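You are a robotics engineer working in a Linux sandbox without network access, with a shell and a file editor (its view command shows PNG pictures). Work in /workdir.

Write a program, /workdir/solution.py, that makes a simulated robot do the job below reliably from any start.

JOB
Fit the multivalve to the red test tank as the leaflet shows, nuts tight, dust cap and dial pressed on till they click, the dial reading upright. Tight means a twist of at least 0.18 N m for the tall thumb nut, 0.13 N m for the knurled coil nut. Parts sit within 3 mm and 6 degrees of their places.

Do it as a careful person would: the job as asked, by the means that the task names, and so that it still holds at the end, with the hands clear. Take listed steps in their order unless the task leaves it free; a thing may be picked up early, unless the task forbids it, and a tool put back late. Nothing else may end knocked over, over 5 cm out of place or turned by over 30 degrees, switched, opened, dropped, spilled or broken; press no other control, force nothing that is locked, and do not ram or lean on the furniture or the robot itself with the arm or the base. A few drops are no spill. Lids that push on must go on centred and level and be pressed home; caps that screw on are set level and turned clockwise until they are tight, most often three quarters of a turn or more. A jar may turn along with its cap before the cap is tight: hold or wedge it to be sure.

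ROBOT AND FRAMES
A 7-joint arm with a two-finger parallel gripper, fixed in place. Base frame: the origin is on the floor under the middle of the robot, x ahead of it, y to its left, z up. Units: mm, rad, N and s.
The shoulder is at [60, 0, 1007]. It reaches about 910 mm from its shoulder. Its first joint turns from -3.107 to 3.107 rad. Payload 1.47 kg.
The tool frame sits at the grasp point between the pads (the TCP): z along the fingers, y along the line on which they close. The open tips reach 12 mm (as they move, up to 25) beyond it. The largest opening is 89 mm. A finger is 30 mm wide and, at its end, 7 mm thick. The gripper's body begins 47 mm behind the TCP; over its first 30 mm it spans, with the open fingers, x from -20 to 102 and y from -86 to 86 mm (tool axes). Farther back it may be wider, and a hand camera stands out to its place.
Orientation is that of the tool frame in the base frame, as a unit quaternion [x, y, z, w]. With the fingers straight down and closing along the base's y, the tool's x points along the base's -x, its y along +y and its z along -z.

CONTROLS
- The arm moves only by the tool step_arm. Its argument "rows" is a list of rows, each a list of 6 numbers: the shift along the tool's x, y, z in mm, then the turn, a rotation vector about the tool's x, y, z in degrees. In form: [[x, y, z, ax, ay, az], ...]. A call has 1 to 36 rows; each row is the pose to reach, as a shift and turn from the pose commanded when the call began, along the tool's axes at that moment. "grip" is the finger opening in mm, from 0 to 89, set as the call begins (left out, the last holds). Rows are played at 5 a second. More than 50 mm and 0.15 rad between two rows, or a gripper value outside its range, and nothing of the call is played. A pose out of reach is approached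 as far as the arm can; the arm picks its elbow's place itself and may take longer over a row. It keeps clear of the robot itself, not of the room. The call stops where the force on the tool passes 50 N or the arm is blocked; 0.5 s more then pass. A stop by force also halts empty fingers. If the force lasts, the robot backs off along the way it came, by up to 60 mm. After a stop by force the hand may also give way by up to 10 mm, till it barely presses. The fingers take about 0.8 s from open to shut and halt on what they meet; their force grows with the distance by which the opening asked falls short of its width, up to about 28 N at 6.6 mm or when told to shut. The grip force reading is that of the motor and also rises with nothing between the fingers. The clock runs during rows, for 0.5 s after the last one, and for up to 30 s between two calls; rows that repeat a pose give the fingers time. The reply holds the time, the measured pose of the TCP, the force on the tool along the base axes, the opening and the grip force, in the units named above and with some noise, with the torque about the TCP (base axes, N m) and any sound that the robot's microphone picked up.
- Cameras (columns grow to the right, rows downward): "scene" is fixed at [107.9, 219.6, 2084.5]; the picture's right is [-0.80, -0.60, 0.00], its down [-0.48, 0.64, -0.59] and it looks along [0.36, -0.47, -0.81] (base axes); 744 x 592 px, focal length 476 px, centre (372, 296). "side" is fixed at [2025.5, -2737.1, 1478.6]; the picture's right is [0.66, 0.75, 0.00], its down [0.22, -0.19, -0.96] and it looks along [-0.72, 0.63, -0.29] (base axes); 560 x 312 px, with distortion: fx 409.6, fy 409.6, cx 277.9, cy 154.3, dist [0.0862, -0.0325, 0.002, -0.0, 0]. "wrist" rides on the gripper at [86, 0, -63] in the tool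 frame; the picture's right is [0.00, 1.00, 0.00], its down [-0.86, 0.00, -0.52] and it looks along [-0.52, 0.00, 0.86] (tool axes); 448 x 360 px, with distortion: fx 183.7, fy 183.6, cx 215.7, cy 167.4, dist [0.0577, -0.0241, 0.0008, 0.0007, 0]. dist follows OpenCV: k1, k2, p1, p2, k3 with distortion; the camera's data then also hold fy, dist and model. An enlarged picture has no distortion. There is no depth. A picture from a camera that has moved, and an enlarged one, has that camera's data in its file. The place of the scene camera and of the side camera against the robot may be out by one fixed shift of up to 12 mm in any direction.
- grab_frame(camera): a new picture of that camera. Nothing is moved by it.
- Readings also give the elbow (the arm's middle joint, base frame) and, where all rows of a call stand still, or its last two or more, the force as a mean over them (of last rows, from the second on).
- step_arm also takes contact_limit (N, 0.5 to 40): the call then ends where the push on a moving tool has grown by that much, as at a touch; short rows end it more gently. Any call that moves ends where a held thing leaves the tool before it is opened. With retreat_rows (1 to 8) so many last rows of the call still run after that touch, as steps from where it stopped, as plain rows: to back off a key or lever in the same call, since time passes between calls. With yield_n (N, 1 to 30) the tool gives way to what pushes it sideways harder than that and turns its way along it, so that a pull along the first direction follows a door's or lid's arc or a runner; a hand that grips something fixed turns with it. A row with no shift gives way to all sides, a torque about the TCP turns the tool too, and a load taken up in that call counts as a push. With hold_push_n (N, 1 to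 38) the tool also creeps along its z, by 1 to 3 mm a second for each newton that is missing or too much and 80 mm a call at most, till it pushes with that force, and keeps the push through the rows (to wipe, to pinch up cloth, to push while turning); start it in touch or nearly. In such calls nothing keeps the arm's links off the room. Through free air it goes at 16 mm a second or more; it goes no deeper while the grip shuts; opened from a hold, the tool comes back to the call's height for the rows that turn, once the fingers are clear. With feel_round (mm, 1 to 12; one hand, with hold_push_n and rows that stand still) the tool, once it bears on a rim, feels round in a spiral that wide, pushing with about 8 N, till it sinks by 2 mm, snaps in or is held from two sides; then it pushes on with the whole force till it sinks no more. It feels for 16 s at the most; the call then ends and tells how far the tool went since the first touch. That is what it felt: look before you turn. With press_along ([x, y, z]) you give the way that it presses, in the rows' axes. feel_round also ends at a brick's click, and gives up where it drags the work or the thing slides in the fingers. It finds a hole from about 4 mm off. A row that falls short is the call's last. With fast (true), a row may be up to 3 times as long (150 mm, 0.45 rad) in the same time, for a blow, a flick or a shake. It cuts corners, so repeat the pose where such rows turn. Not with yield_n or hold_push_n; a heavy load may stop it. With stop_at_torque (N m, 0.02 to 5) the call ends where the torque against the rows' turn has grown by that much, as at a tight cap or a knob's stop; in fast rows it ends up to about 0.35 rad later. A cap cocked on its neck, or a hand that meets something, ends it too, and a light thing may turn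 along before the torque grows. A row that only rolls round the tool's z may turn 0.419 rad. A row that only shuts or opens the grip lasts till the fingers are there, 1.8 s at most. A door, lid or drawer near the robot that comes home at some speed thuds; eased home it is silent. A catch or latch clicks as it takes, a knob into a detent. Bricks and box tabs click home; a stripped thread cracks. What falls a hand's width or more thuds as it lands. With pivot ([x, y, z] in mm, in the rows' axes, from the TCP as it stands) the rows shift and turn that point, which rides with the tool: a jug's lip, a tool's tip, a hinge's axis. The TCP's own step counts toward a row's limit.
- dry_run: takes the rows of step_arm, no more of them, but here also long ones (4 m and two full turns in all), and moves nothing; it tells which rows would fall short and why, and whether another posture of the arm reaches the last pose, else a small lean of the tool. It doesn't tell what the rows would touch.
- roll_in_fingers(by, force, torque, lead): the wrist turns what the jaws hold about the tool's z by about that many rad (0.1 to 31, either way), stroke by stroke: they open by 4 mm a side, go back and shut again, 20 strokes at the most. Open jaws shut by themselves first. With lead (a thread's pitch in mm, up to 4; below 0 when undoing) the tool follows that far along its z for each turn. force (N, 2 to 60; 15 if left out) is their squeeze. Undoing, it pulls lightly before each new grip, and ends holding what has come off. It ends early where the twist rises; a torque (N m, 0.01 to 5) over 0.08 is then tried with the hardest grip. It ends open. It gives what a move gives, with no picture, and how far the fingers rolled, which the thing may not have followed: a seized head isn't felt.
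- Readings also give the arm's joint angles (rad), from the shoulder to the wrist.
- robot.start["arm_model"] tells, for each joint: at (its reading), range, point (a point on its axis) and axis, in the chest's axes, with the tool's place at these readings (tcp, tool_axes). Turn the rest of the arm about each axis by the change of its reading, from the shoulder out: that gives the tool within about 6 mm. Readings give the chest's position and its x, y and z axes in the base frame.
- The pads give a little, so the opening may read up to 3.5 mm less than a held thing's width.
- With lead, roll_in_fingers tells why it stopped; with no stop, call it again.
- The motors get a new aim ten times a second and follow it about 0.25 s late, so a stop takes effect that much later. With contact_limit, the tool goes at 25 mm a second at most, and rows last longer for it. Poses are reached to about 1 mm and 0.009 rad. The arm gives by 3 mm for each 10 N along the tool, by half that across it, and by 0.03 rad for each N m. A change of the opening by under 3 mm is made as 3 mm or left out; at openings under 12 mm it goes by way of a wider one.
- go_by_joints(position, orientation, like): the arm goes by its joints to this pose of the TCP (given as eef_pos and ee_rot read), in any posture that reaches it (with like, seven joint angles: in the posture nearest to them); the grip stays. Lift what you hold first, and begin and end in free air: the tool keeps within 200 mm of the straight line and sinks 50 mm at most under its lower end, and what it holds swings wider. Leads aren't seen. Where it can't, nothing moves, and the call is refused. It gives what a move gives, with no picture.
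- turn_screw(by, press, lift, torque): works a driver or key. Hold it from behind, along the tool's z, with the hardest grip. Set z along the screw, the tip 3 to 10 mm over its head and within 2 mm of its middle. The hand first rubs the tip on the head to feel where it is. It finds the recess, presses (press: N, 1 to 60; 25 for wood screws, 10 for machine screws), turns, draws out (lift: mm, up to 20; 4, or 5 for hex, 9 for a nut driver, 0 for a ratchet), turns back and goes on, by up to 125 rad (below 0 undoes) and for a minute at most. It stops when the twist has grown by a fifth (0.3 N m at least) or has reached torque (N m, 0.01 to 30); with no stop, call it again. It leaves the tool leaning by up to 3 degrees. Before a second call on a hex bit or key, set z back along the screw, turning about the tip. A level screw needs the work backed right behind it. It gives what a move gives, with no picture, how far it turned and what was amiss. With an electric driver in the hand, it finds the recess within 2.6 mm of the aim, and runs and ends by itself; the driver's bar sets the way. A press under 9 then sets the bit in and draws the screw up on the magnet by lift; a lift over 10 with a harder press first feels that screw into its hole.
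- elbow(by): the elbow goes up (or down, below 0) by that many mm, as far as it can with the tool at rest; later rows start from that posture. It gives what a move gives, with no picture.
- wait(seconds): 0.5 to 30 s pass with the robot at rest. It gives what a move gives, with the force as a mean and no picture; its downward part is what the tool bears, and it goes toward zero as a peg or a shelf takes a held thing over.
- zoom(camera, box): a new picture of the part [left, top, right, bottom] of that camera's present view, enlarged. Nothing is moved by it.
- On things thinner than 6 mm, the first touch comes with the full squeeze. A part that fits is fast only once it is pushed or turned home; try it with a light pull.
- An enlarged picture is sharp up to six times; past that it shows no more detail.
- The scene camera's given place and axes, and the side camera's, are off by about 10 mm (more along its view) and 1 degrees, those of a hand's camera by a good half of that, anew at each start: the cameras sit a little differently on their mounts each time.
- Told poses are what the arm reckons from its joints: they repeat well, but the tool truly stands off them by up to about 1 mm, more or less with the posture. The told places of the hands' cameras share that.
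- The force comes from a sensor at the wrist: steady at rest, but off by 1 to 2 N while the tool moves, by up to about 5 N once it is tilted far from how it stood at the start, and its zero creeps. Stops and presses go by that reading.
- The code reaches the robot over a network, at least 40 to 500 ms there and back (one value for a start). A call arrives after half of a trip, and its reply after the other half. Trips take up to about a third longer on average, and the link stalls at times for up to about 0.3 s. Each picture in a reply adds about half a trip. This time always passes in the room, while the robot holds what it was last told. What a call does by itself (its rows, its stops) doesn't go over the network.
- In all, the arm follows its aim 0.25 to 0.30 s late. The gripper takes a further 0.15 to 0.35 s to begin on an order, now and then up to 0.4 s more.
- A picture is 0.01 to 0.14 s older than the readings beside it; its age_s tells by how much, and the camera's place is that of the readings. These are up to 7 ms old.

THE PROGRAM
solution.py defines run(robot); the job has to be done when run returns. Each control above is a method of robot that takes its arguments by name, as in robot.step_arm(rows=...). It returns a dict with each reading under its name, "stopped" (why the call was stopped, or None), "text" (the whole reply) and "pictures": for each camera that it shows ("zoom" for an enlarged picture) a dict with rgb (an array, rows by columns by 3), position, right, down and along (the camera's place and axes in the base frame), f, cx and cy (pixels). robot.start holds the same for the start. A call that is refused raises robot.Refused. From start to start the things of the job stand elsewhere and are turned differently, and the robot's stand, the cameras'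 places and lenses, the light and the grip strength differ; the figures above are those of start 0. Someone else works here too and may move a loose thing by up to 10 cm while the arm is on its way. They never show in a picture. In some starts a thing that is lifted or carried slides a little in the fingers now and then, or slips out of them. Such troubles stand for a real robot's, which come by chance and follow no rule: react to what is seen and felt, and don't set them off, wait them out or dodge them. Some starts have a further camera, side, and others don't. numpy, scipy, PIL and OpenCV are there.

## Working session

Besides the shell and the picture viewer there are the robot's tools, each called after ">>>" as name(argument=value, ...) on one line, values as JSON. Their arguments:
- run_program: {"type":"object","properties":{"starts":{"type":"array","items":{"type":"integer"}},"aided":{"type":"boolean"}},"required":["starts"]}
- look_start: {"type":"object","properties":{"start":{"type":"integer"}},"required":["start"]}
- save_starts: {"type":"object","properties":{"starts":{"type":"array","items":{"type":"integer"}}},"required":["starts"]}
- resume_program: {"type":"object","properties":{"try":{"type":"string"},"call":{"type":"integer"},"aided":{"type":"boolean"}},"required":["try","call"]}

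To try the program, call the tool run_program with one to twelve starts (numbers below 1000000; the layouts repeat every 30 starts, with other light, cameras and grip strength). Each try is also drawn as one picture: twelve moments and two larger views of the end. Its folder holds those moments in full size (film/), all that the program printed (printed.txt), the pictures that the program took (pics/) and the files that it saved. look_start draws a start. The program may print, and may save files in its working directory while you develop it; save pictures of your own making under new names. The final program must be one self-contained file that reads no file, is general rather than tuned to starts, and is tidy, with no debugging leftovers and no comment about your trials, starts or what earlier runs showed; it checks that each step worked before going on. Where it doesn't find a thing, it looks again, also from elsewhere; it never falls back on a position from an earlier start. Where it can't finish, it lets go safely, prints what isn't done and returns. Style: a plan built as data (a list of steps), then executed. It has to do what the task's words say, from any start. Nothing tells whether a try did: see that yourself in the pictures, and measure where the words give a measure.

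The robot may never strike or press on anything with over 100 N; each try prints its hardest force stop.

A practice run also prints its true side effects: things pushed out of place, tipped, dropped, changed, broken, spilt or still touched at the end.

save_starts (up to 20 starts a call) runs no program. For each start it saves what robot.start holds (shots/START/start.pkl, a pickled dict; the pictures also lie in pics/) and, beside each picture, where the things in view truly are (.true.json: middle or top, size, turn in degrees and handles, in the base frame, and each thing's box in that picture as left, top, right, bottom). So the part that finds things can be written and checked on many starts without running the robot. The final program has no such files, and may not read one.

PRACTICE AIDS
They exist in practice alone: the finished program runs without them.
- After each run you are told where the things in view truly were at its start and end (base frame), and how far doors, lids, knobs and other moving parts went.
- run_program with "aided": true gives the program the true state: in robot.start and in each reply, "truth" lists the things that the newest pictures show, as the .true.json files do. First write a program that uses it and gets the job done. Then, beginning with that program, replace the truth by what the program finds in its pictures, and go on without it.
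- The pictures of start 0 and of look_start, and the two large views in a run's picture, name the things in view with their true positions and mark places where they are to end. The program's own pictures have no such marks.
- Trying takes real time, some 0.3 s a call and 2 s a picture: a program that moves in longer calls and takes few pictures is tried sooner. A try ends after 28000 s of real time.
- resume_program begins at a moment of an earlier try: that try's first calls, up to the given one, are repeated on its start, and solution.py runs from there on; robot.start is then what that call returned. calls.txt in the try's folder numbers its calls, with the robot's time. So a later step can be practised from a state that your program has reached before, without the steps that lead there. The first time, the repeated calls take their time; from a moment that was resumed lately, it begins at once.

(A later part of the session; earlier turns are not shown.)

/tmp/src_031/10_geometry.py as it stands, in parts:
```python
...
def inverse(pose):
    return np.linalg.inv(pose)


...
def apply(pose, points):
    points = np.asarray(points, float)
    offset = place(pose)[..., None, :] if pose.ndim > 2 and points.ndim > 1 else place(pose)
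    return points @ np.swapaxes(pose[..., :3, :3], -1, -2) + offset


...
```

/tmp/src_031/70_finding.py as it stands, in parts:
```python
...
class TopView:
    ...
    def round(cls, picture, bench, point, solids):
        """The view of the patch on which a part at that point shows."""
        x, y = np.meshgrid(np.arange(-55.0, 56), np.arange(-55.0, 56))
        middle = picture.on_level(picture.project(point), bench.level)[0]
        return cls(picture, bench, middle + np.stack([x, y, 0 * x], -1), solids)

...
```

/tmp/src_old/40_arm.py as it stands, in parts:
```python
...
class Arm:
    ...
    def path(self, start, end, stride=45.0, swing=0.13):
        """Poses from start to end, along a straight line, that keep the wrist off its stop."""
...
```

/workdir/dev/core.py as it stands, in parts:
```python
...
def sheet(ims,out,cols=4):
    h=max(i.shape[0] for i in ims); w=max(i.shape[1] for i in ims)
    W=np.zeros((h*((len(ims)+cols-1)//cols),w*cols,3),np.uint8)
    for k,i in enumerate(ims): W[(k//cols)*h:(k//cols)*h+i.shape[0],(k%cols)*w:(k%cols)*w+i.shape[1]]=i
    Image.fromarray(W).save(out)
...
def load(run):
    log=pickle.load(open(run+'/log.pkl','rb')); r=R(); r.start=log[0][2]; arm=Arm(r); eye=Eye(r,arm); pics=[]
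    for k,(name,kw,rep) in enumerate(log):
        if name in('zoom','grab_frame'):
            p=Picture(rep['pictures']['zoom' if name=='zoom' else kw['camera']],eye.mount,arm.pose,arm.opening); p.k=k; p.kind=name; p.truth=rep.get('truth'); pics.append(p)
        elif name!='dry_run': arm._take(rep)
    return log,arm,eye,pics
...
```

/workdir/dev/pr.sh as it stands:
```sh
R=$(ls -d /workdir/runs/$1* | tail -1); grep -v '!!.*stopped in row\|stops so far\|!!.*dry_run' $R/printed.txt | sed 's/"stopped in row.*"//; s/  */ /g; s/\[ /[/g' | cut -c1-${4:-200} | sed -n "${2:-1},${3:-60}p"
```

>>> run_program(starts=[0,1,2,7,9,14], aided=true)

```text
start 0: the program ran to its end; ended at 1080 s after 452 calls; force stops 0; side effects: none; picture: runs/033_start0/film.png
truly, at the start (base frame, mm): seal ring middle [746.0, -152.0, 753.0], turned -45.0 degrees; multivalve middle [908.0, -88.0, 799.0], turned -45.0 degrees; valve coil middle [575.0, 217.0, 754.0], turned 79.0 degrees; tall thumb nut middle [773.0, -60.0, 753.0], turned 175.0 degrees; tall thumb nut middle [595.0, 118.0, 753.0], turned -162.0 degrees; dust cap middle [450.0, 61.0, 748.0], turned -84.0 degrees; level dial middle [644.0, 150.0, 748.0], turned 41.0 degrees; knurled coil nut middle [576.0, 6.0, 747.0], turned -159.0 degrees
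truly, at the end (base frame, mm): multivalve middle [732.0, 32.0, 810.0], turned -45.0 degrees; valve coil middle [757.0, 34.0, 841.0], turned -45.0 degrees; tall thumb nut middle [684.0, 79.0, 838.0], turned -173.0 degrees; tall thumb nut middle [778.0, -14.0, 838.0], turned -52.0 degrees; dust cap middle [725.0, 6.0, 840.0], turned -145.0 degrees; level dial middle [717.0, 47.0, 844.0], turned -43.0 degrees; knurled coil nut middle [756.0, 32.0, 862.0], turned 73.0 degrees; multivalve leaflet middle [964.0, 112.0, 873.0], turned -38.0 degrees
rst touch: [0.6, -0.1, -0.4]', 'stopped in row 3: it sank and bears again, or is held from two sides; the commanded pose is now the measured one']
[400 t877]   call step_arm {'hold_push_n': 6, 'feel_round': 3} stopped in row 3: it sank and bears again, or is held from t [766.4  26.6 869.6] [ 0.19 -0.8   5.53]
[401 t878]   call step_arm {'hold_push_n': 1}  [766.2  26.6 870.4] [-0.64 -0.55  0.74]
[403 t882]   let go [20, 19]
[404 t882]   base q0.71 n140 [ 0.74  0.22 -0.15  0.    0.02  0.01]
[404 t882]   check q0.86 n239 [-0.2 -0.2  1.4  1.   0.6  0.1] TRUE-EST [-0.9 -1.  -2.8] tilt 0/0 yaw -0
Done: coil on its post.
[404 t882] ===== coil nut tight real 969
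[407 t888] visit [-86, -129] 170 True
[409 t888]   see [-86, -129] [('coil nut', 1, 1.89), ('coil nut', 0, 1.22)]
[409 t888] take coil nut [-85, -129] lean 0 w23 -> goal
[414 t896]   reach_round q0.81 n151 [-0.9  1.   0.   0.  -0.1  0. ] TRUE-EST [-1.1 -1.6 -2.1] tilt 0/0
[416 t899]   lower False left [ 0.57 -0.54  0.25] dF [ 0.2 -0.1  0.1]
[418 t902]   took 22.7
[421 t909]   in hand [ 0.24 -0.47  0.26] [ 0.07 -0.23  0.  ] q0.84 TRUE-EST [ 0.4 -0.   2. ] tilt 1/1
[421 t909]   base q0.70 n234 [ 0.79  0.17  0.1  -0.02  0.08  0.28]
[426 t915]   trim [-0.09  0.07  0.43  0.04  0.06 -0.02]
[427 t916]   lower True left [-0.54 -1.57  7.83] dF [-3.9 -1.1  1.1]
[430 t920]   holds True [ 3.1  -3.37 -3.98]
[432 t923]   let go [20, 18]
[433 t923]   base q0.71 n243 [ 0.67  0.44 -0.12 -0.03  0.06  0.31]
[433 t923]   check q0.80 n151 [ 0.4 -1.7  3.3  0.5  0.5 -0. ] TRUE-EST [-0.1 -1.1 -1.6] tilt 0/0
[438 t927]   reach_round q0.81 n150 [ 1.  -0.5  0.   0.1  0.   0. ] TRUE-EST [-0.4 -1.6 -2.1] tilt 0/1
[440 t930]   lower False left [0.2  0.81 0.09] dF [ 0.1  0.  -0.2]
[443 t933]   trim [ 0.43  0.45  0.62  0.01 -0.02  0.41]
   !! 444 roll_in_fingers ['fingers rolled: 19.024', 'strokes: 7']
[444 t999]   call roll_in_fingers {'by': 20.0}  [757.8  33.  886.5] [-0.89 -0.62  0.17]
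   !! 445 roll_in_fingers ['fingers rolled: 14.818', 'strokes: 7', 'stopped: the twist at the wrist rose to the torque asked for']
[445 t1068]   call roll_in_fingers {'by': 20.0} the twist at the wrist rose to the torque asked for [756.7  33.  883.3] [-0.43  0.06  0.49]
[448 t1073]   twist 0.24816347479133116
[450 t1074]   base q0.70 n152 [-0.03  0.55 -0.23  0.02  0.02 -0.43]
[450 t1074]   check q0.87 n150 [ 0.7 -0.5  0.5 -1.1 -0.9  0. ] TRUE-EST [-0.6 -2.2 -1.9] tilt 0/2
Done: coil nut tight.
[452 t1080] visit [0, 0] 300 True
[452 t1080] end real 1254

start 1: the program ran to its end; ended at 1131 s after 458 calls; force stops 0; side effects: none; picture: runs/033_start1/film.png
truly, at the start (base frame, mm): seal ring middle [677.0, -79.0, 753.0], turned -36.0 degrees; multivalve middle [837.0, -17.0, 799.0], turned -45.0 degrees; valve coil middle [570.0, 202.0, 754.0], turned -118.0 degrees; tall thumb nut middle [603.0, 264.0, 753.0], turned -180.0 degrees; tall thumb nut middle [571.0, -66.0, 753.0], turned 98.0 degrees; dust cap middle [785.0, -73.0, 748.0], turned 60.0 degrees; level dial middle [513.0, 48.0, 748.0], turned 108.0 degrees; knurled coil nut middle [760.0, -173.0, 747.0], turned 81.0 degrees
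truly, at the end (base frame, mm): multivalve middle [661.0, 103.0, 810.0], turned -45.0 degrees; valve coil middle [686.0, 105.0, 841.0], turned -46.0 degrees; tall thumb nut middle [707.0, 57.0, 838.0], turned 84.0 degrees; tall thumb nut middle [614.0, 150.0, 838.0], turned -75.0 degrees; dust cap middle [654.0, 77.0, 840.0], turned 31.0 degrees; level dial middle [646.0, 118.0, 844.0], turned -44.0 degrees; knurled coil nut middle [685.0, 103.0, 862.0], turned -67.0 degrees; multivalve leaflet middle [898.0, 255.0, 873.0], turned -41.0 degrees
 n109 [-0.4   0.04  0.3  -0.01 -0.02 -0.27]
[400 t913]   check q0.81 n212 [ 1.  -0.4  0.9 -0.6  0.4  0.3] TRUE-EST [ 0.2  1.6 -1. ] tilt 0/1 yaw -1
Done: coil on its post.
[400 t913] ===== coil nut tight real 970
[403 t922] visit [272, -126] 170 True
[405 t922]   see [272, -126] [('coil nut', 1, 1.91), ('coil nut', 0, 0.45)]
[405 t922] take coil nut [270, -124] lean 7 w23 -> ([33, -169], 1)
[410 t929]   reach_round q0.80 n150 [-0.7 -0.   0.  -0.   0.   0. ] TRUE-EST [ 1.   0.3 -0.7] tilt 0/0
[412 t933]   lower False left [-0.09 -0.52 -0.12] dF [ 0.1 -0.1  0. ]
[414 t936]   took 22.9
[417 t941]   in hand [-0.23  0.52 -0.28] [-0.   -0.25 -0.  ] q0.82 TRUE-EST [ 1.5 -0.2  0.7] tilt 0/0
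[419 t944]   lower True left [ 0.74 -0.38  9.25] dF [0.2 0.3 0.4]
[421 t948]   let go [34, -169]
[421 t948] take coil nut [34, -169] lean 0 w23 -> goal
[426 t953]   reach_round q0.79 n151 [ 0.2 -0.5 -0.  -0.1  0.1  0. ] TRUE-EST [ 1.2  0.6 -0.7] tilt 0/0
[428 t957]   lower False left [-0.36 -0.08 -0.14] dF [0.2 0.1 0. ]
[430 t960]   took 22.9
[433 t967]   in hand [-0.2  -0.41 -0.21] [ 0.01 -0.51  0.  ] q0.83 TRUE-EST [1.9 0.4 0.2] tilt 0/1
[433 t967]   base q0.71 n218 [ 0.36 -0.24  0.16 -0.01  0.02  0.12]
[435 t970]   trim [-0.13  0.04 -0.18  0.13  0.02  0.32]
[436 t972]   lower True left [-0.22 -0.51  8.44] dF [0.  0.  0.4]
[439 t976]   holds True [-1.18 -0.1  -6.83]
[441 t980]   let go [21, 17]
[442 t980]   base q0.72 n242 [ 0.58 -0.02  0.07 -0.01  0.02 -0.01]
[442 t980]   check q0.79 n151 [-0.3 -1.   3.2 -0.1  0.2 -0. ] TRUE-EST [1.4 1.3 0.1] tilt 0/0
[447 t984]   reach_round q0.79 n150 [ 0.3 -1.2  0.  -0.1 -0.  -0. ] TRUE-EST [1.6 1.4 0.1] tilt 0/0
[449 t987]   lower False left [-0.11  0.25 -0.15] dF [ 0.  -0.2  0. ]
[449 t987]   trim [ 0.03 -0.27  0.15 -0.3   0.11 -0.07]
   !! 450 roll_in_fingers ['fingers rolled: 19.199', 'strokes: 7']
[450 t1051]   call roll_in_fingers {'by': 20.0}  [684.4 102.5 884.7] [ 0.31 -0.22  0.17]
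   !! 451 roll_in_fingers ['fingers rolled: 14.643', 'strokes: 7', 'stopped: the twist at the wrist rose to the torque asked for']
[451 t1118]   call roll_in_fingers {'by': 20.0} the twist at the wrist rose to the torque asked for [684.8 102.9 881.9] [ 0.2  -0.26  0.18]
[454 t1123]   twist 0.20867975441476558
[456 t1124]   base q0.77 n145 [ 0.71 -0.35  0.01  0.01  0.03  0.2 ]
[456 t1124]   check q0.84 n150 [-0.6  0.4  0.5  0.2  0.1  0. ] TRUE-EST [ 0.8  0.3 -0.4] tilt 0/0
Done: coil nut tight.
[458 t1131] visit [0, 0] 300 True
[458 t1131] end real 1260

start 2: the program ran to its end; ended at 1085 s after 450 calls; force stops 0; side effects: none; picture: runs/033_start2/film.png
truly, at the start (base frame, mm): seal ring middle [537.0, 475.0, 753.0], turned -2.0 degrees; multivalve middle [604.0, 630.0, 799.0], turned 0.0 degrees; valve coil middle [258.0, 538.0, 754.0], turned -51.0 degrees; tall thumb nut middle [331.0, 698.0, 753.0], turned -165.0 degrees; tall thumb nut middle [392.0, 439.0, 753.0], turned -111.0 degrees; dust cap middle [183.0, 448.0, 748.0], turned 125.0 degrees; level dial middle [452.0, 488.0, 748.0], turned -5.0 degrees; knurled coil nut middle [491.0, 564.0, 747.0], turned 66.0 degrees
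truly, at the end (base frame, mm): seal ring middle [390.0, 590.0, 812.0], turned -74.0 degrees; multivalve middle [394.0, 591.0, 810.0], turned 0.0 degrees; valve coil middle [411.0, 609.0, 841.0], turned 1.0 degrees; tall thumb nut middle [328.0, 590.0, 838.0], turned 25.0 degrees; tall thumb nut middle [460.0, 590.0, 838.0], turned -125.0 degrees; dust cap middle [408.0, 567.0, 840.0], turned 170.0 degrees; level dial middle [373.0, 591.0, 844.0], turned 1.0 degrees; knurled coil nut middle [411.0, 607.0, 862.0], turned -74.0 degrees; multivalve leaflet middle [353.0, 883.0, 873.0], turned -10.0 degrees
tep_arm {'hold_push_n': 6, 'feel_round': 3} stopped in row 3: it sank and bears again, or is held from t [417.4 609.  870.6] [-0.86 -0.74  3.58]
[397 t884]   call step_arm {'hold_push_n': 1}  [417.4 609.  870.6] [0.   0.24 0.52]
[399 t888]   let go [21, 20]
[400 t888]   base q0.74 n118 [-0.73  0.22  0.37 -0.04 -0.03 -0.28]
[400 t888]   check q0.85 n218 [-0.  -0.6  1.2 -0.1  0.7  1.2] TRUE-EST [-0.  -1.  -0.9] tilt 0/1 yaw 0
Done: coil on its post.
[400 t888] ===== coil nut tight real 925
[403 t895] visit [-99, -169] 170 True
[405 t895]   see [-99, -169] [('coil nut', 1, 1.97), ('coil nut', 0, 1.29)]
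[405 t895] take coil nut [-99, -169] lean 0 w23 -> goal
[410 t903]   reach_round q0.81 n150 [ 0.6 -0.6  0.  -0.1 -0.   0. ] TRUE-EST [ 0.4 -0.  -0.6] tilt 0/0
[412 t907]   lower False left [ 0.46 -0.17 -0.  ] dF [-0.1  0.1 -0.2]
[414 t909]   took 22.4
[417 t916]   in hand [-2.14  0.27 -2.05] [ 0.05  0.48 -0.  ] q0.79 TRUE-EST [ 1.5 -0.4 -1. ] tilt 1/1
[417 t916]   base q0.70 n207 [-0.28  0.29  0.05 -0.03  0.01  0.06]
[419 t918]   in hand [ 0.07 -0.01  0.07] [ 0.03  0.29 -0.  ] q0.82 TRUE-EST [ 1.4 -0.7 -0.9] tilt 1/1
[419 t918]   base q0.70 n198 [-0.28  0.11  0.07 -0.02  0.02  0.06]
[424 t923]   trim [ 0.02 -0.01 -0.02 -0.17  0.21 -0.09]
[425 t925]   lower True left [0.19 0.33 7.4 ] dF [ 0.1 -0.2  0.8]
[428 t929]   holds True [ 0.71  1.06 -6.45]
[430 t933]   let go [22, 18]
[431 t933]   base q0.71 n242 [-0.34  0.03  0.11 -0.03  0.01  0.01]
[431 t933]   check q0.80 n151 [-0.3 -0.9  3.9 -0.1 -0.2 -0. ] TRUE-EST [-0.  -0.8 -0.1] tilt 0/1
[436 t936]   reach_round q0.80 n150 [-0.6 -0.5 -0.  -0.  -0.  -0. ] TRUE-EST [-0.1 -1.   0. ] tilt 0/1
[438 t940]   lower False left [ 0.21 -0.07  0.35] dF [-0.3 -0.2  0. ]
[441 t943]   trim [-0.27 -0.49 -0.15  0.01  0.02  0.02]
   !! 442 roll_in_fingers ['fingers rolled: 19.024', 'strokes: 7']
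[442 t1007]   call roll_in_fingers {'by': 20.0}  [411.  608.1 885.2] [ 0.01 -0.13 -1.16]
   !! 443 roll_in_fingers ['fingers rolled: 14.835', 'strokes: 7', 'stopped: the twist at the wrist rose to the torque asked for']
[443 t1073]   call roll_in_fingers {'by': 20.0} the twist at the wrist rose to the torque asked for [410.1 607.6 882.1] [ 0.12  0.09 -0.83]
[446 t1077]   twist 0.26034896717473155
[448 t1079]   base q0.75 n146 [-0.53 -0.13  0.04  0.01  0.02  0.17]
[448 t1079]   check q0.82 n150 [-1.  -0.1  0.9  0.   0.4 -0. ] TRUE-EST [ 0.8 -1.4 -0.3] tilt 0/1
Done: coil nut tight.
[450 t1085] visit [0, 0] 300 True
[450 t1085] end real 1203

start 7: the program ran to its end; ended at 705 s after 370 calls; force stops 0; side effects: mv coil on the floor; picture: runs/033_start7/film.png
truly, at the start (base frame, mm): seal ring middle [585.0, 370.0, 753.0], turned 0.0 degrees; multivalve middle [654.0, 530.0, 799.0], turned 0.0 degrees; valve coil middle [541.0, 538.0, 754.0], turned -171.0 degrees; tall thumb nut middle [447.0, 591.0, 753.0], turned -1.0 degrees; tall thumb nut middle [305.0, 419.0, 753.0], turned -22.0 degrees; dust cap middle [243.0, 356.0, 748.0], turned -147.0 degrees; level dial middle [300.0, 488.0, 748.0], turned 7.0 degrees; knurled coil nut middle [252.0, 458.0, 747.0], turned 91.0 degrees
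truly, at the end (base frame, mm): seal ring middle [441.0, 490.0, 813.0], turned 0.0 degrees; multivalve middle [444.0, 490.0, 810.0], turned 0.0 degrees; valve coil middle [718.0, -877.0, 16.0], turned -99.0 degrees; tall thumb nut middle [447.0, 591.0, 753.0], turned -1.0 degrees; tall thumb nut middle [378.0, 490.0, 838.0], turned -82.0 degrees; dust cap middle [243.0, 356.0, 748.0], turned -147.0 degrees; level dial middle [300.0, 488.0, 748.0], turned 7.0 degrees; knurled coil nut middle [252.0, 458.0, 747.0], turned 91.0 degrees; multivalve leaflet middle [547.0, 786.0, 873.0], turned 5.0 degrees
'thumb nut', 0, 1.67), ('thumb nut', -1, 1.0)]
[299 t593] visit [7, 100] 170 True
[301 t593]   see [-34, 94] [('dial', 0, 1.31), ('coil nut', 0, 1.07)]
[302 t593]   see [7, 100] [('thumb nut', 0, 1.67), ('thumb nut', -1, 0.96)]
[303 t593]   see [-42, 84] [('dial', 0, 1.32), ('coil nut', 0, 1.12)]
Setback: there is no way to take the thumb nut.
[307 t606] visit [8, 101] 170 True
[309 t606]   see [8, 101] [('thumb nut', 0, 1.67), ('thumb nut', 1, 1.02)]
[310 t606]   see [-41, 85] [('dial', 0, 1.36), ('coil nut', 0, 1.14)]
Setback: there is no way to take the thumb nut.
[314 t617] visit [7, 101] 170 True
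[316 t617]   see [-20, 97] [('dial', 0, 1.08), ('thumb nut', 0, 1.03)]
[317 t617]   see [7, 101] [('thumb nut', 0, 1.26), ('thumb nut', -1, 1.09)]
[318 t617]   see [-42, 85] [('coil nut', 0, 1.21), ('dial', 0, 0.99)]
[320 t624] visit [8, 110] 250 True
[322 t624]   see [7, 98] [('thumb nut', 0, 1.4), ('thumb nut', -1, 1.04)]
[323 t624]   see [-13, 97] [('thumb nut', 0, 1.38), ('thumb nut', -1, 1.13)]
[325 t631] visit [0, 90] 170 True
[327 t631]   see [-18, 96] [('coil nut', 0, 1.0), ('thumb nut', 0, 0.88)]
[328 t631]   see [-34, 92] [('coil nut', 0, 1.17), ('dial', 0, 1.12)]
[329 t631]   see [-51, 90] [('coil nut', 0, 1.25), ('dial', 0, 1.21)]
Setback: there is no way to take the thumb nut.
[334 t643] visit [9, 85] 170 True
[336 t643]   see [-9, 99] [('thumb nut', 0, 1.43), ('thumb nut', 1, 1.4)]
[337 t643]   see [9, 85] [('thumb nut', 0, 1.76), ('thumb nut', 1, 1.17)]
Setback: there is no way to take the thumb nut.
[341 t655] visit [7, 101] 170 True
[343 t655]   see [7, 101] [('thumb nut', 0, 1.67), ('thumb nut', 1, 1.01)]
Setback: there is no way to take the thumb nut.
[347 t664] visit [7, 101] 170 True
[349 t664]   see [7, 101] [('thumb nut', 0, 1.67), ('thumb nut', -1, 1.12)]
Setback: there is no way to take the thumb nut.
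[353 t674] visit [7, 101] 170 True
[355 t674]   see [7, 101] [('thumb nut', 0, 1.67), ('thumb nut', -1, 1.11)]
Setback: there is no way to take the thumb nut.
[359 t683] visit [8, 101] 170 True
[361 t683]   see [8, 101] [('thumb nut', 0, 1.66), ('thumb nut', 1, 1.02)]
Setback: there is no way to take the thumb nut.
[365 t693] visit [8, 101] 170 True
[367 t693]   see [8, 101] [('thumb nut', 0, 1.66), ('thumb nut', -1, 0.9)]
Setback: there is no way to take the thumb nut.
Not done: second thumb nut tight, dust cap clicked on, dial clicked on upright, coil on its post, coil nut tight
[370 t705] visit [0, 0] 300 True
[370 t705] end real 768

start 9: the program ran to its end; ended at 1150 s after 442 calls; force stops 0; side effects: none; picture: runs/033_start9/film.png
truly, at the start (base frame, mm): seal ring middle [635.0, 170.0, 753.0], turned 0.0 degrees; multivalve middle [704.0, 330.0, 799.0], turned 0.0 degrees; valve coil middle [381.0, 166.0, 754.0], turned -69.0 degrees; tall thumb nut middle [273.0, 169.0, 753.0], turned 69.0 degrees; tall thumb nut middle [496.0, 131.0, 753.0], turned -1.0 degrees; dust cap middle [600.0, 95.0, 748.0], turned 14.0 degrees; level dial middle [545.0, 381.0, 750.0], turned 133.0 degrees; knurled coil nut middle [543.0, 159.0, 747.0], turned -156.0 degrees
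truly, at the end (base frame, mm): multivalve middle [494.0, 290.0, 810.0], turned 0.0 degrees; valve coil middle [512.0, 309.0, 841.0], turned -2.0 degrees; tall thumb nut middle [560.0, 290.0, 838.0], turned -111.0 degrees; tall thumb nut middle [428.0, 290.0, 838.0], turned -81.0 degrees; dust cap middle [508.0, 267.0, 840.0], turned 15.0 degrees; level dial middle [473.0, 290.0, 844.0], turned 2.0 degrees; knurled coil nut middle [511.0, 307.0, 862.0], turned 111.0 degrees; multivalve leaflet middle [556.0, 576.0, 873.0], turned 10.0 degrees
post.
[375 t917] ===== coil nut tight real 986
[378 t924] visit [53, -131] 170 True
[380 t924]   see [53, -131] [('coil nut', 1, 1.9), ('coil nut', 0, 1.3)]
[380 t924] take coil nut [54, -130] lean 0 w23 -> goal
[385 t935]   reach_round q0.83 n150 [-1.2  0.3 -0.   0.1 -0.   0. ] TRUE-EST [ 0.1 -0.4 -0.2] tilt 0/0
[387 t939]   lower False left [-0.19  0.05 -0.36] dF [ 0.2  0.2 -0.1]
[389 t942]   took 22.8
   !! 391 step_arm ['stopped in row 9: the held thing left the tool; the commanded pose is now the measured one']
Setback: the part slipped out of the fingers.
[395 t952] visit [48, -140] 250 True
[397 t952]   see [38, -120] [('coil nut', 1, 1.81), ('coil nut', 0, 0.77)]
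[399 t955] visit [37, -120] 170 True
[401 t955]   see [37, -120] [('coil nut', 1, 1.93), ('coil nut', 0, 1.16)]
[401 t955] take coil nut [38, -121] lean 0 w23 -> goal
[406 t965]   reach_round q0.82 n150 [-1.4  0.4 -0.   0.   0.1  0. ] TRUE-EST [ 0.4  0.6 -0.2] tilt 0/0
[408 t969]   lower False left [0.28 0.16 0.02] dF [ 0.  -0.1  0.4]
[410 t972]   took 22.8
[414 t982]   in hand [-0.51 -0.4  -0.56] [ 0.01 -0.1   0.  ] q0.82 TRUE-EST [0.4 0.6 0.5] tilt 0/0
[414 t982]   base q0.70 n248 [ 0.61  0.02  0.02 -0.03  0.01 -0.05]
[419 t988]   trim [ 0.16 -0.11 -0.02 -0.24 -0.26 -0.31]
[420 t990]   lower True left [-0.03 -0.23  8.21] dF [0.4 0.2 0.2]
[423 t994]   holds True [ 3.19  2.11 -6.54]
[425 t998]   let go [21, 18]
[426 t998]   base q0.70 n222 [ 0.4  -0.1   0.06 -0.02  0.02 -0.05]
[426 t998]   check q0.87 n150 [-0.6 -1.1  3.2 -0.2  0.1  0. ] TRUE-EST [0.5 0.9 0.5] tilt 0/0
[431 t1002]   reach_round q0.85 n151 [-0.1 -0.8  0.  -0.  -0.   0. ] TRUE-EST [0.4 0.5 0.2] tilt 0/0
[433 t1006]   lower False left [ 0.1  -0.19 -0.13] dF [0.5 0.1 0.1]
[433 t1006]   trim [-0.11  0.18  0.13  0.1  -0.22 -0.04]
   !! 434 roll_in_fingers ['fingers rolled: 18.85', 'strokes: 7']
[434 t1068]   call roll_in_fingers {'by': 20.0}  [511.6 307.4 885.6] [ 0.74  1.12 -0.38]
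   !! 435 roll_in_fingers ['fingers rolled: 15.01', 'strokes: 7', 'stopped: the twist at the wrist rose to the torque asked for']
[435 t1136]   call roll_in_fingers {'by': 20.0} the twist at the wrist rose to the torque asked for [511.2 307.4 883.9] [ 0.45  0.34 -0.32]
[438 t1141]   twist 0.2503519639729797
[440 t1143]   base q0.74 n187 [-0.58  0.22 -0.39 -0.02 -0.01  0.03]
[440 t1143]   check q0.87 n150 [ 0.8 -0.   0.8  0.5  0.2  0. ] TRUE-EST [ 0.1 -0.4  0.1] tilt 0/0
Done: coil nut tight.
[442 t1150] visit [0, 0] 300 True
[442 t1150] end real 1289

start 14: the program ran to its end; ended at 1104 s after 415 calls; force stops 0; side effects: none; picture: runs/033_start14/film.png
truly, at the start (base frame, mm): seal ring middle [370.0, 265.0, 753.0], turned -90.0 degrees; multivalve middle [530.0, 196.0, 799.0], turned -90.0 degrees; valve coil middle [444.0, 546.0, 754.0], turned -167.0 degrees; tall thumb nut middle [538.0, 549.0, 753.0], turned 148.0 degrees; tall thumb nut middle [361.0, 404.0, 753.0], turned -97.0 degrees; dust cap middle [541.0, 298.0, 748.0], turned 85.0 degrees; level dial middle [632.0, 360.0, 748.0], turned -173.0 degrees; knurled coil nut middle [402.0, 643.0, 747.0], turned -4.0 degrees; multivalve leaflet middle [788.0, 393.0, 873.0], turned -89.0 degrees
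truly, at the end (base frame, mm): seal ring middle [491.0, 409.0, 812.0], turned -89.0 degrees; multivalve middle [490.0, 405.0, 810.0], turned -90.0 degrees; valve coil middle [509.0, 388.0, 841.0], turned -89.0 degrees; tall thumb nut middle [490.0, 340.0, 838.0], turned 0.0 degrees; tall thumb nut middle [490.0, 472.0, 838.0], turned 29.0 degrees; dust cap middle [467.0, 391.0, 840.0], turned 101.0 degrees; level dial middle [490.0, 426.0, 844.0], turned -92.0 degrees; knurled coil nut middle [507.0, 388.0, 862.0], turned 171.0 degrees; multivalve leaflet middle [788.0, 393.0, 873.0], turned -89.0 degrees
33 -0.02  0.05 -0.01 -0.01  0.1 ]
[354 t884]   check q0.85 n241 [-0.1 -0.2  0.8  0.1 -0.1  0.5] TRUE-EST [-0.5 -0.6 -0.7] tilt 0/0 yaw -0
Done: coil on its post.
[354 t884] ===== coil nut tight real 953
[357 t891] visit [-234, -87] 170 True
[359 t891]   see [-234, -87] [('coil nut', 1, 1.83), ('coil nut', 0, 1.24)]
[359 t891] take coil nut [-234, -88] lean 8 w23 -> ([-75, -169], 1)
[364 t899]   reach_round q0.80 n150 [ 0.5 -0.6  0.   0.   0.1 -0. ] TRUE-EST [-0.1 -0.3 -0.2] tilt 0/0
[366 t903]   lower False left [ 0.64  0.53 -0.36] dF [ 0.   0.2 -0.1]
[368 t906]   took 22.8
[371 t910]   in hand [-0.45 -0.39 -0.51] [ 0.  -0.4  0. ] q0.83 TRUE-EST [ 0.4  0.1 -0.4] tilt 0/1
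[373 t914]   lower True left [0.26 0.26 9.47] dF [ 0.1  0.  -0.6]
[375 t918]   let go [-75, -169]
[375 t918] take coil nut [-75, -169] lean 0 w23 -> goal
[380 t922]   reach_round q0.81 n150 [ 0.4 -0.   0.  -0.   0.   0. ] TRUE-EST [ 0.  -0.3 -0.2] tilt 0/0
[382 t926]   lower False left [-0.39 -0.1  -0.24] dF [ 0.2 -0.2 -0.5]
[384 t929]   took 22.8
[387 t936]   in hand [-0.3  -0.1  -0.32] [ 0.    1.44 -0.  ] q0.88 TRUE-EST [ 0.1 -0.4  0.4] tilt 1/2
[387 t936]   base q0.80 n98 [-0.11  0.26 -0.05 -0.01 -0.01 -0.02]
[389 t939]   trim [-0.26 -0.11 -0.24 -0.24  0.12  0.13]
[390 t941]   lower True left [-0.59 -0.11  7.99] dF [ 0.  -0.4 -0.5]
[393 t945]   holds True [-0.25  1.06 -7.95]
[395 t949]   let go [22, 17]
[396 t949]   base q0.79 n119 [-0.09  0.42  0.18 -0.03 -0.    0.13]
[396 t949]   check q0.86 n150 [ 0.6 -0.7  3.  -0.1 -0.5 -0. ] TRUE-EST [-0.5 -0.2  0.2] tilt 0/0
[401 t953]   reach_round q0.82 n150 [ 0.4 -0.3  0.  -0.1 -0.   0. ] TRUE-EST [-0.4 -0.2  0.3] tilt 0/0
[403 t957]   lower False left [ 0.35  0.02 -0.31] dF [-0.5 -0.1 -0.1]
[406 t961]   trim [-0.17 -0.54 -0.59  0.17  0.01  0.22]
   !! 407 roll_in_fingers ['fingers rolled: 18.85', 'strokes: 7']
[407 t1023]   call roll_in_fingers {'by': 20.0}  [507.2 388.3 885.8] [0.17 0.14 0.27]
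   !! 408 roll_in_fingers ['fingers rolled: 14.835', 'strokes: 7', 'stopped: the twist at the wrist rose to the torque asked for']
[408 t1090]   call roll_in_fingers {'by': 20.0} the twist at the wrist rose to the torque asked for [507.  388.7 882.8] [ 0.66  0.33 -0.09]
[411 t1095]   twist 0.22260579095790775
[413 t1097]   base q0.74 n166 [ 0.16  0.09 -0.05 -0.03  0.01 -0.01]
[413 t1097]   check q0.83 n150 [-0.6 -0.1  1.1 -0.4 -0.  -0. ] TRUE-EST [-0.7 -1.  -0.9] tilt 0/0
Done: coil nut tight.
[415 t1103] visit [0, 0] 300 True
[415 t1103] end real 1256
```

```bash
cd /workdir && sh dev/pr.sh 033_start7 1 150 150 | grep -av 'base q\|trim'
```

```text
[1 t4] call go_by_joints {} [511.5 164.4 1107.1] [-0.1 0. -0.1]
[19 t32] see [101, 47] [('coil', 1, 2.06), ('coil', 0, 1.25)]
[20 t32] see [-137, -2] [('dial', 1, 2.09), ('thumb nut', -1, 0.96)]
[21 t32] see [-186, -31] [('coil nut', 1, 1.92), ('thumb nut', -1, 1.41)]
[22 t32] see [158, -116] [('seal ring', 1, 1.78), ('seal ring', 1, 1.39)]
[22 t32] see [146, -121] [('ring stand', 1, 1.59)]
[23 t32] see [13, 101] [('thumb nut', 0, 1.87), ('thumb nut', 1, 1.31)]
[24 t32] see [-141, -70] [('thumb nut', 0, 1.5), ('dial', 0, 1.12)]
[25 t32] see [90, -41] [('coil nut', 1, 1.07), ('coil nut', 0, 1.06)]
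[26 t32] ===== seal ring round the collar real 60
[29 t54] visit [-50, -98] 250 True
[31 t54] see [-197, -134] [('dust cap', 1, 2.19), ('dust cap', -1, 1.95)]
[33 t62] visit [7, 102] 170 True
[35 t62] see [-20, 97] [('dial', 0, 1.19), ('coil nut', 0, 1.09)]
[36 t62] see [-40, 93] [('dial', 0, 1.22), ('coil nut', 0, 1.12)]
[37 t62] see [7, 102] [('thumb nut', 0, 1.36), ('thumb nut', -1, 1.07)]
Setback: there is no way to take the thumb nut.
[41 t80] visit [102, 48] 170 True
[46 t80] see [102, 48] [('coil', -1, 1.99), ('coil', 0, 1.26)]
[48 t89] visit [102, 48] 150 True
[49 t89] see [102, 48] [('coil', 1, 2.05), ('coil', 0, 1.62)]
[49 t89] take coil [101, 48] lean 8 w32 -> ([21, -169], 1)
[54 t99] reach_round q0.83 n211 [0.1 -0.1 0.1 0.2 -0.3 0. ] TRUE-EST [-0.3 1.1 0.9] tilt 0/0 yaw -0
[56 t103] lower False left [0.06 -0.07 -0.11] dF [-0.3 -0.2 -0.1]
[58 t106] took 31.9
Setback: the part slipped out of the fingers.
 !! 61 step_arm ['heard: thud, thud, thud, thud']
[64 t117] visit [22, -172] 250 True
[69 t122] visit [-86, -214] 250 True
[73 t128] visit [158, -172] 250 True
[78 t134] visit [266, 28] 250 True
[81 t140] visit [-24, 90] 250 True
[83 t140] see [-89, 36] [('dial', 0, 1.15), ('coil nut', 1, 0.56)]
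[90 t148] visit [-90, -46] 250 True
[95 t153] visit [-64, -182] 250 True
[98 t160] visit [236, 82] 250 True
[100 t160] see [19, 99] [('thumb nut', 0, 1.34), ('thumb nut', 1, 1.26)]
[103 t166] visit [264, 38] 250 True
[105 t166] see [97, 22] [('coil nut', 0, 1.17), ('dial', 0, 1.03)]
[107 t175] visit [-120, 236] 250 True
[111 t190] visit [146, -121] 170 True
[113 t190] see [146, -121] [('seal ring', 1, 1.85), ('seal ring', 1, 1.39)]
[113 t190] take seal ring [146, -120] lean 0 w12 -> goal
[118 t197] reach_round q0.71 n271 [-0.7 0.4 0.3 -0.2 0.3 0. ] TRUE-EST [-0.4 0.8 -0.5] tilt 0/0
[120 t200] lower True left [0.01 -0.36 1.13] dF [-0.3 0. 0.8]
[122 t203] took 11.5
[125 t208] in hand [-0.3 -0.29 -0.29] [0.17 -0.4 0. ] q0.69 TRUE-EST [0.2 -0.9 -0.3] tilt 0/1
[131 t216] lower True left [0.2 -0.13 7.97] dF [0.2 -0.1 0.3]
[133 t220] let go [0, 0]
[134 t220] check q0.84 n261 [1.1 -0.2 0.6 -0.1 0.1 0. ] TRUE-EST [-1. 1. -0.9] tilt 0/0
Done: seal ring round the collar.
[134 t220] ===== multivalve on the studs real 237
[137 t226] visit [215, 40] 230 True
[138 t226] take multivalve [215, 40] lean 30 w79 -> goal
[143 t233] reach_round q0.83 n461 [0.6 0.6 -0.1 -0. -0.3 0.1] 
[145 t238] lower False left [-0.24 -0.33 0.1 ] dF [0.1 0. 0.2]
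[147 t243] took 79.2
[150 t248] in hand [-0.22 0.73 -0.28] [-0.07 0.16 0.36] q0.77 
[155 t256] lower True left [0.24 0.2 7.24] dF [-0.2 0. 1.1]
[157 t261] let go [4, 0]
[158 t261] check q0.79 n458 [0.5 -0.1 -0.7 0.1 0.6 -0. ] 
Done: multivalve on the studs.
[158 t261] ===== first thumb nut tight real 276
[161 t267] visit [22, 96] 170 True
[163 t267] see [-17, 98] [('thumb nut', 0, 1.58), ('thumb nut', 1, 1.14)]
[165 t267] see [22, 96] [('thumb nut', 1, 1.33), ('thumb nut', 0, 1.27)]
Setback: there is no way to take the thumb nut.
[169 t278] visit [17, 97] 170 True
[172 t278] see [17, 97] [('thumb nut', 0, 1.7), ('thumb nut', 1, 1.13)]
Setback: there is no way to take the thumb nut.
[176 t289] visit [7, 101] 170 True
[181 t289] see [7, 101] [('thumb nut', 0, 1.66), ('thumb nut', -1, 1.1)]
Setback: there is no way to take the thumb nut.
[185 t300] visit [8, 101] 170 True
[187 t300] see [-42, 93] [('dial', 0, 1.26), ('coil nut', 0, 1.15)]
[188 t300] see [8, 101] [('thumb nut', 0, 1.68), ('thumb nut', -1, 1.08)]
Setback: there is no way to take the thumb nut.
[192 t311] visit [8, 101] 170 True
[196 t311] see [8, 101] [('thumb nut', 0, 1.26), ('thumb nut', -1, 1.06)]
[198 t320] visit [-134, -68] 170 True
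[200 t320] see [-140, -2] [('dial', 1, 1.82), ('thumb nut', 1, 1.14)]
[201 t320] see [-190, -32] [('coil nut', 1, 1.79), ('thumb nut', 1, 1.42)]
[202 t320] see [-134, -68] [('thumb nut', 0, 1.82), ('thumb nut', -1, 1.18)]
[202 t320] take thumb nut [-134, -72] lean 53 w25 -> ([-51, -169], 1)
[207 t333] reach_round q0.73 n276 [0. 0.2 0.5 0.3 0.2 0. ] TRUE-EST [-0.6 0.9 1. ] tilt 90/91
[209 t337] lower False left [0.28 0.1 -0.55] dF [0.2 -0.2 0.1]
[211 t340] took 25.6
[214 t345] in hand [-0.47 0.69 -0.54] [0.37 0.54 -0.29] q0.83 TRUE-EST [0.4 -0.3 -0.5] tilt 1/1
[216 t348] lower True left [0.1 0.35 9.55] dF [0. -0.2 0.9]
[218 t351] let go [-51, -169]
[218 t351] take thumb nut [-51, -169] lean 0 w25 -> goal
[223 t356] reach_round q0.71 n271 [-0.2 0.3 0. 0.2 0.2 0. ] TRUE-EST [-0.2 1.5 -0.1] tilt 0/0
[225 t360] lower False left [0.38 -0.08 -0.22] dF [0.1 0.2 0.1]
[227 t362] took 25.6
[230 t369] in hand [-0.4 0.07 -0.4 ] [0.18 -0.63 0. ] q0.75 TRUE-EST [1.3 0.1 -0.2] tilt 1/1
[233 t373] lower True left [-0.15 -0.03 6.67] dF [-0.1 -0.1 0.3]
[236 t377] holds True [1.43 3.03 -6.55]
[238 t381] let go [-62, 0]
[239 t381] check q0.70 n269 [-1.2 -2.3 -0.4 -0.3 1. -0. ] TRUE-EST [0.5 3.4 3.2] tilt 0/2
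[244 t384] reach_round q0.74 n270 [-0.1 -0.4 -0. -0.3 0. 0. ] TRUE-EST [-0.5 1.2 0.4] tilt 0/1
[246 t388] lower False left [0.3 -0.02 0.91] dF [0. 0.1 0. ]
 !! 248 roll_in_fingers ['fingers rolled: 18.675', 'strokes: 7']
[248 t454] call roll_in_fingers {'by': 20.0} [378.2 490. 872.2] [0.04 -0.01 0.21]
 !! 249 roll_in_fingers ['fingers rolled: 14.992', 'strokes: 7', 'stopped: the twist at the wrist rose to the torque asked for']
[249 t523] call roll_in_fingers {'by': 20.0} the twist at the wrist rose to the torque asked for [377.7 489.6 870.7] [0.19 0.05 0.16]
[252 t527] twist 0.34044549120593726
[254 t529] check q0.81 n269 [-0.4 0.3 0.1 -0.2 -0.5 -0. ] TRUE-EST [-0.3 1.1 -0.1] tilt 0/0
Done: first thumb nut tight.
[254 t529] ===== second thumb nut tight real 568
[257 t536] visit [-102, 4] 250 True
[263 t540] visit [-70, -90] 250 True
[266 t544] visit [-88, 98] 250 True
[268 t544] see [14, 100] [('thumb nut', 0, 1.82), ('thumb nut', -1, 1.29)]
[270 t551] visit [8, 102] 170 True
[272 t551] see [-19, 97] [('dial', 0, 1.29), ('coil nut', 0, 1.05)]
[273 t551] see [-36, 94] [('dial', 0, 1.29), ('coil nut', 0, 1.06)]
[274 t551] see [8, 102] [('thumb nut', 0, 1.66), ('thumb nut', -1, 1.13)]
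Setback: there is no way to take the thumb nut.
[278 t563] visit [8, 101] 170 True
[280 t563] see [8, 101] [('thumb nut', 0, 1.66), ('thumb nut', 1, 1.05)]
Setback: there is no way to take the thumb nut.
[284 t572] visit [7, 101] 170 True
[286 t572] see [7, 101] [('thumb nut', 0, 1.68), ('thumb nut', -1, 1.11)]
Setback: there is no way to take the thumb nut.
[290 t582] visit [7, 101] 170 True
[292 t582] see [7, 101] [('thumb nut', 0, 1.19), ('thumb nut', -1, 1.03)]
[294 t587] visit [8, 110] 250 True
[296 t587] see [7, 98] [('thumb nut', 0, 1.67), ('thumb nut', -1, 1.0)]
[299 t593] visit [7, 100] 170 True
[301 t593] see [-34, 94] [('dial', 0, 1.31), ('coil nut', 0, 1.07)]
[302 t593] see [7, 100] [('thumb nut', 0, 1.67), ('thumb nut', -1, 0.96)]
[303 t593] see [-42, 84] [('dial', 0, 1.32), ('coil nut', 0, 1.12)]
Setback: there is no way to take the thumb nut.
[307 t606] visit [8, 101] 170 True
[309 t606] see [8, 101] [('thumb nut', 0, 1.67), ('thumb nut', 1, 1.02)]
[310 t606] see [-41, 85] [('dial', 0, 1.36), ('coil nut', 0, 1.14)]
Setback: there is no way to take the thumb nut.
[314 t617] visit [7, 101] 170 True
[316 t617] see [-20, 97] [('dial', 0, 1.08), ('thumb nut', 0, 1.03)]
```

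View /workdir/runs/033_start7/film.png

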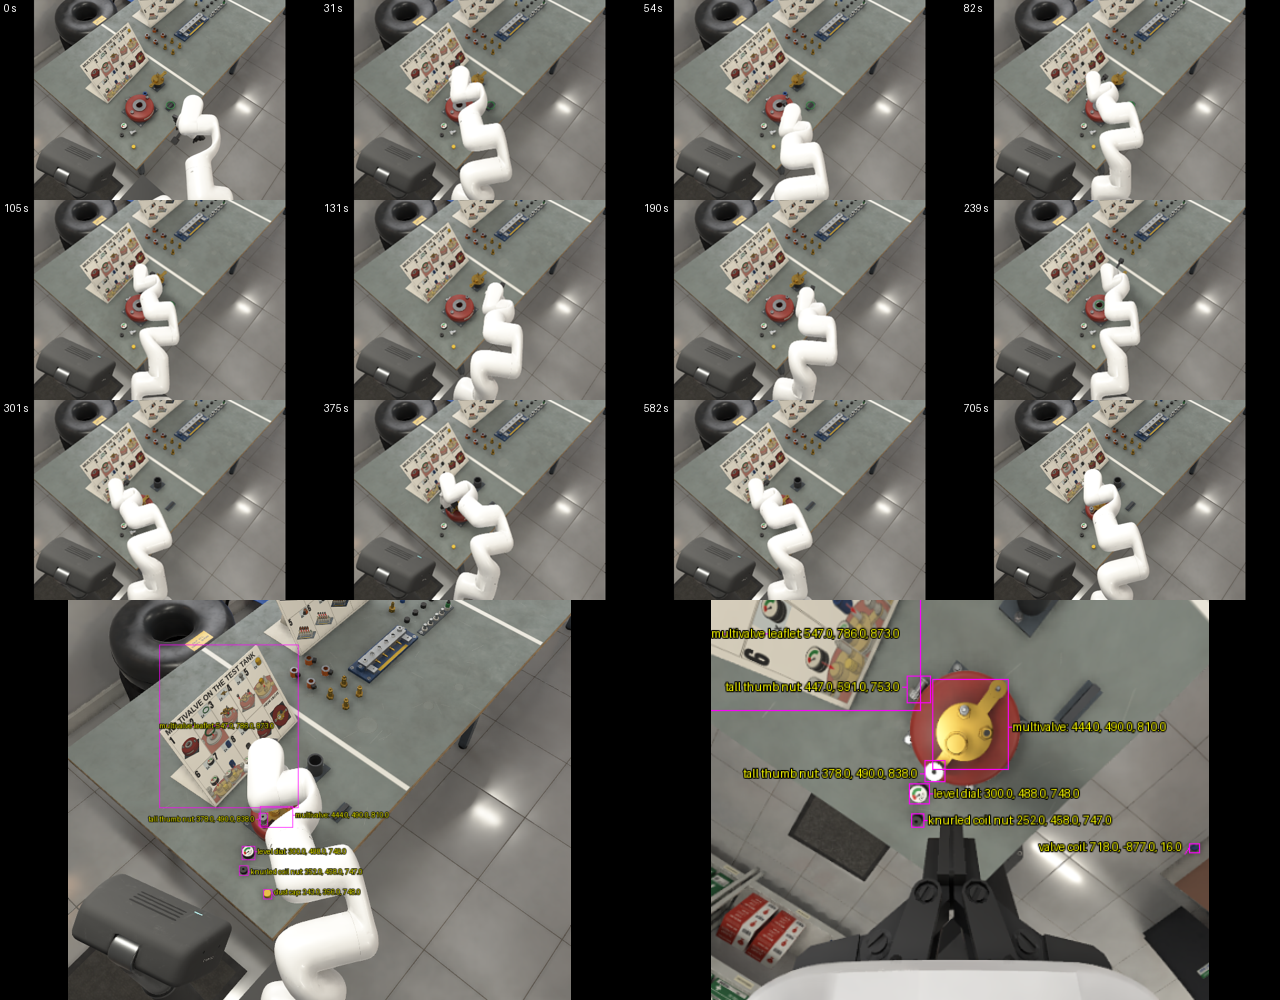

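```bash
cd /workdir && cat > dev/slips.py <<'EOF'
import sys,glob; sys.path.insert(0,'/workdir/dev')
from core import *
for run in sorted(sum([glob.glob('/workdir/runs/%s*'%a) for a in sys.argv[1:]],[])):
    try: log=pickle.load(open(run+'/log.pkl','rb'))
    except Exception: continue
    m=pickle.load(open(run+'/state0.pkl','rb')); T=inverse(m['tank'])
    for k,(n,kw,r) in enumerate(log):
        if n=='step_arm' and 'left the tool' in (r['stopped'] or ''):
            prev=next(x[2] for x in log[k-1::-1] if 'eef_pos' in x[2])
            nxt=next((x[2] for x in log[k+1:] if x[2].get('truth')),{})
            print(run[-10:],k,r['stopped'][:20],'rows',len(kw['rows']),'from',apply(T,prev['eef_pos']).round(),'at',apply(T,r['eef_pos']).round(),'dt %.1f'%(r['time']-prev['time']),'w',prev['opening'],[l for x in log[k:k+3] for l in x[2].get('text','').splitlines() if l.startswith('heard')])
EOF
python3 dev/slips.py 029 030 031 033
cat > dev/pics.py <<'EOF'
import sys,glob; sys.path.insert(0,'/workdir/dev')
from core import *
run=glob.glob('/workdir/runs/'+sys.argv[1]+'*')[0]
log,arm,eye,pics=load(run); pics={p.k:p for p in pics}
sheet([cv2.resize((255*(pics[int(k)].rgb/255.)**0.75).astype(np.uint8),(448,360)) for k in sys.argv[2:]],'/tmp/a.png',min(3,len(sys.argv)-2))
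EOF
python3 dev/pics.py 033_start7 34 35 37 23 180 181
```

```text
029_start1 69 stopped in row 7: th rows 7 from [216.  42.  14.] at [217.  42.  81.] dt 3.0 w 80.1 []
029_start1 116 stopped in row 20: t rows 27 from [  72. -194.  -32.] at [  31. -185.   -3.] dt 5.1 w 25.5 []
029_start1 136 stopped in row 9: th rows 16 from [-142.   82.  -31.] at [-190.   67.  -13.] dt 2.9 w 25.5 []
029_start5 120 stopped in row 3: th rows 21 from [-63.  -3.  70.] at [-60. -13.  94.] dt 1.4 w 24.9 []
033_start1 193 stopped in row 10: t rows 11 from [-224.  112.   95.] at [-204.  -23.   95.] dt 11.6 w 20.9 ['heard: thud']
033_start7 60 stopped in row 25: t rows 32 from [103.  48. -25.] at [  23. -170.   47.] dt 5.7 w 31.9 ['heard: thud', 'heard: thud, thud, thud, thud']
033_start9 391 stopped in row 9: th rows 35 from [  53. -130.  -36.] at [  52. -125.   34.] dt 3.0 w 22.8 []
```

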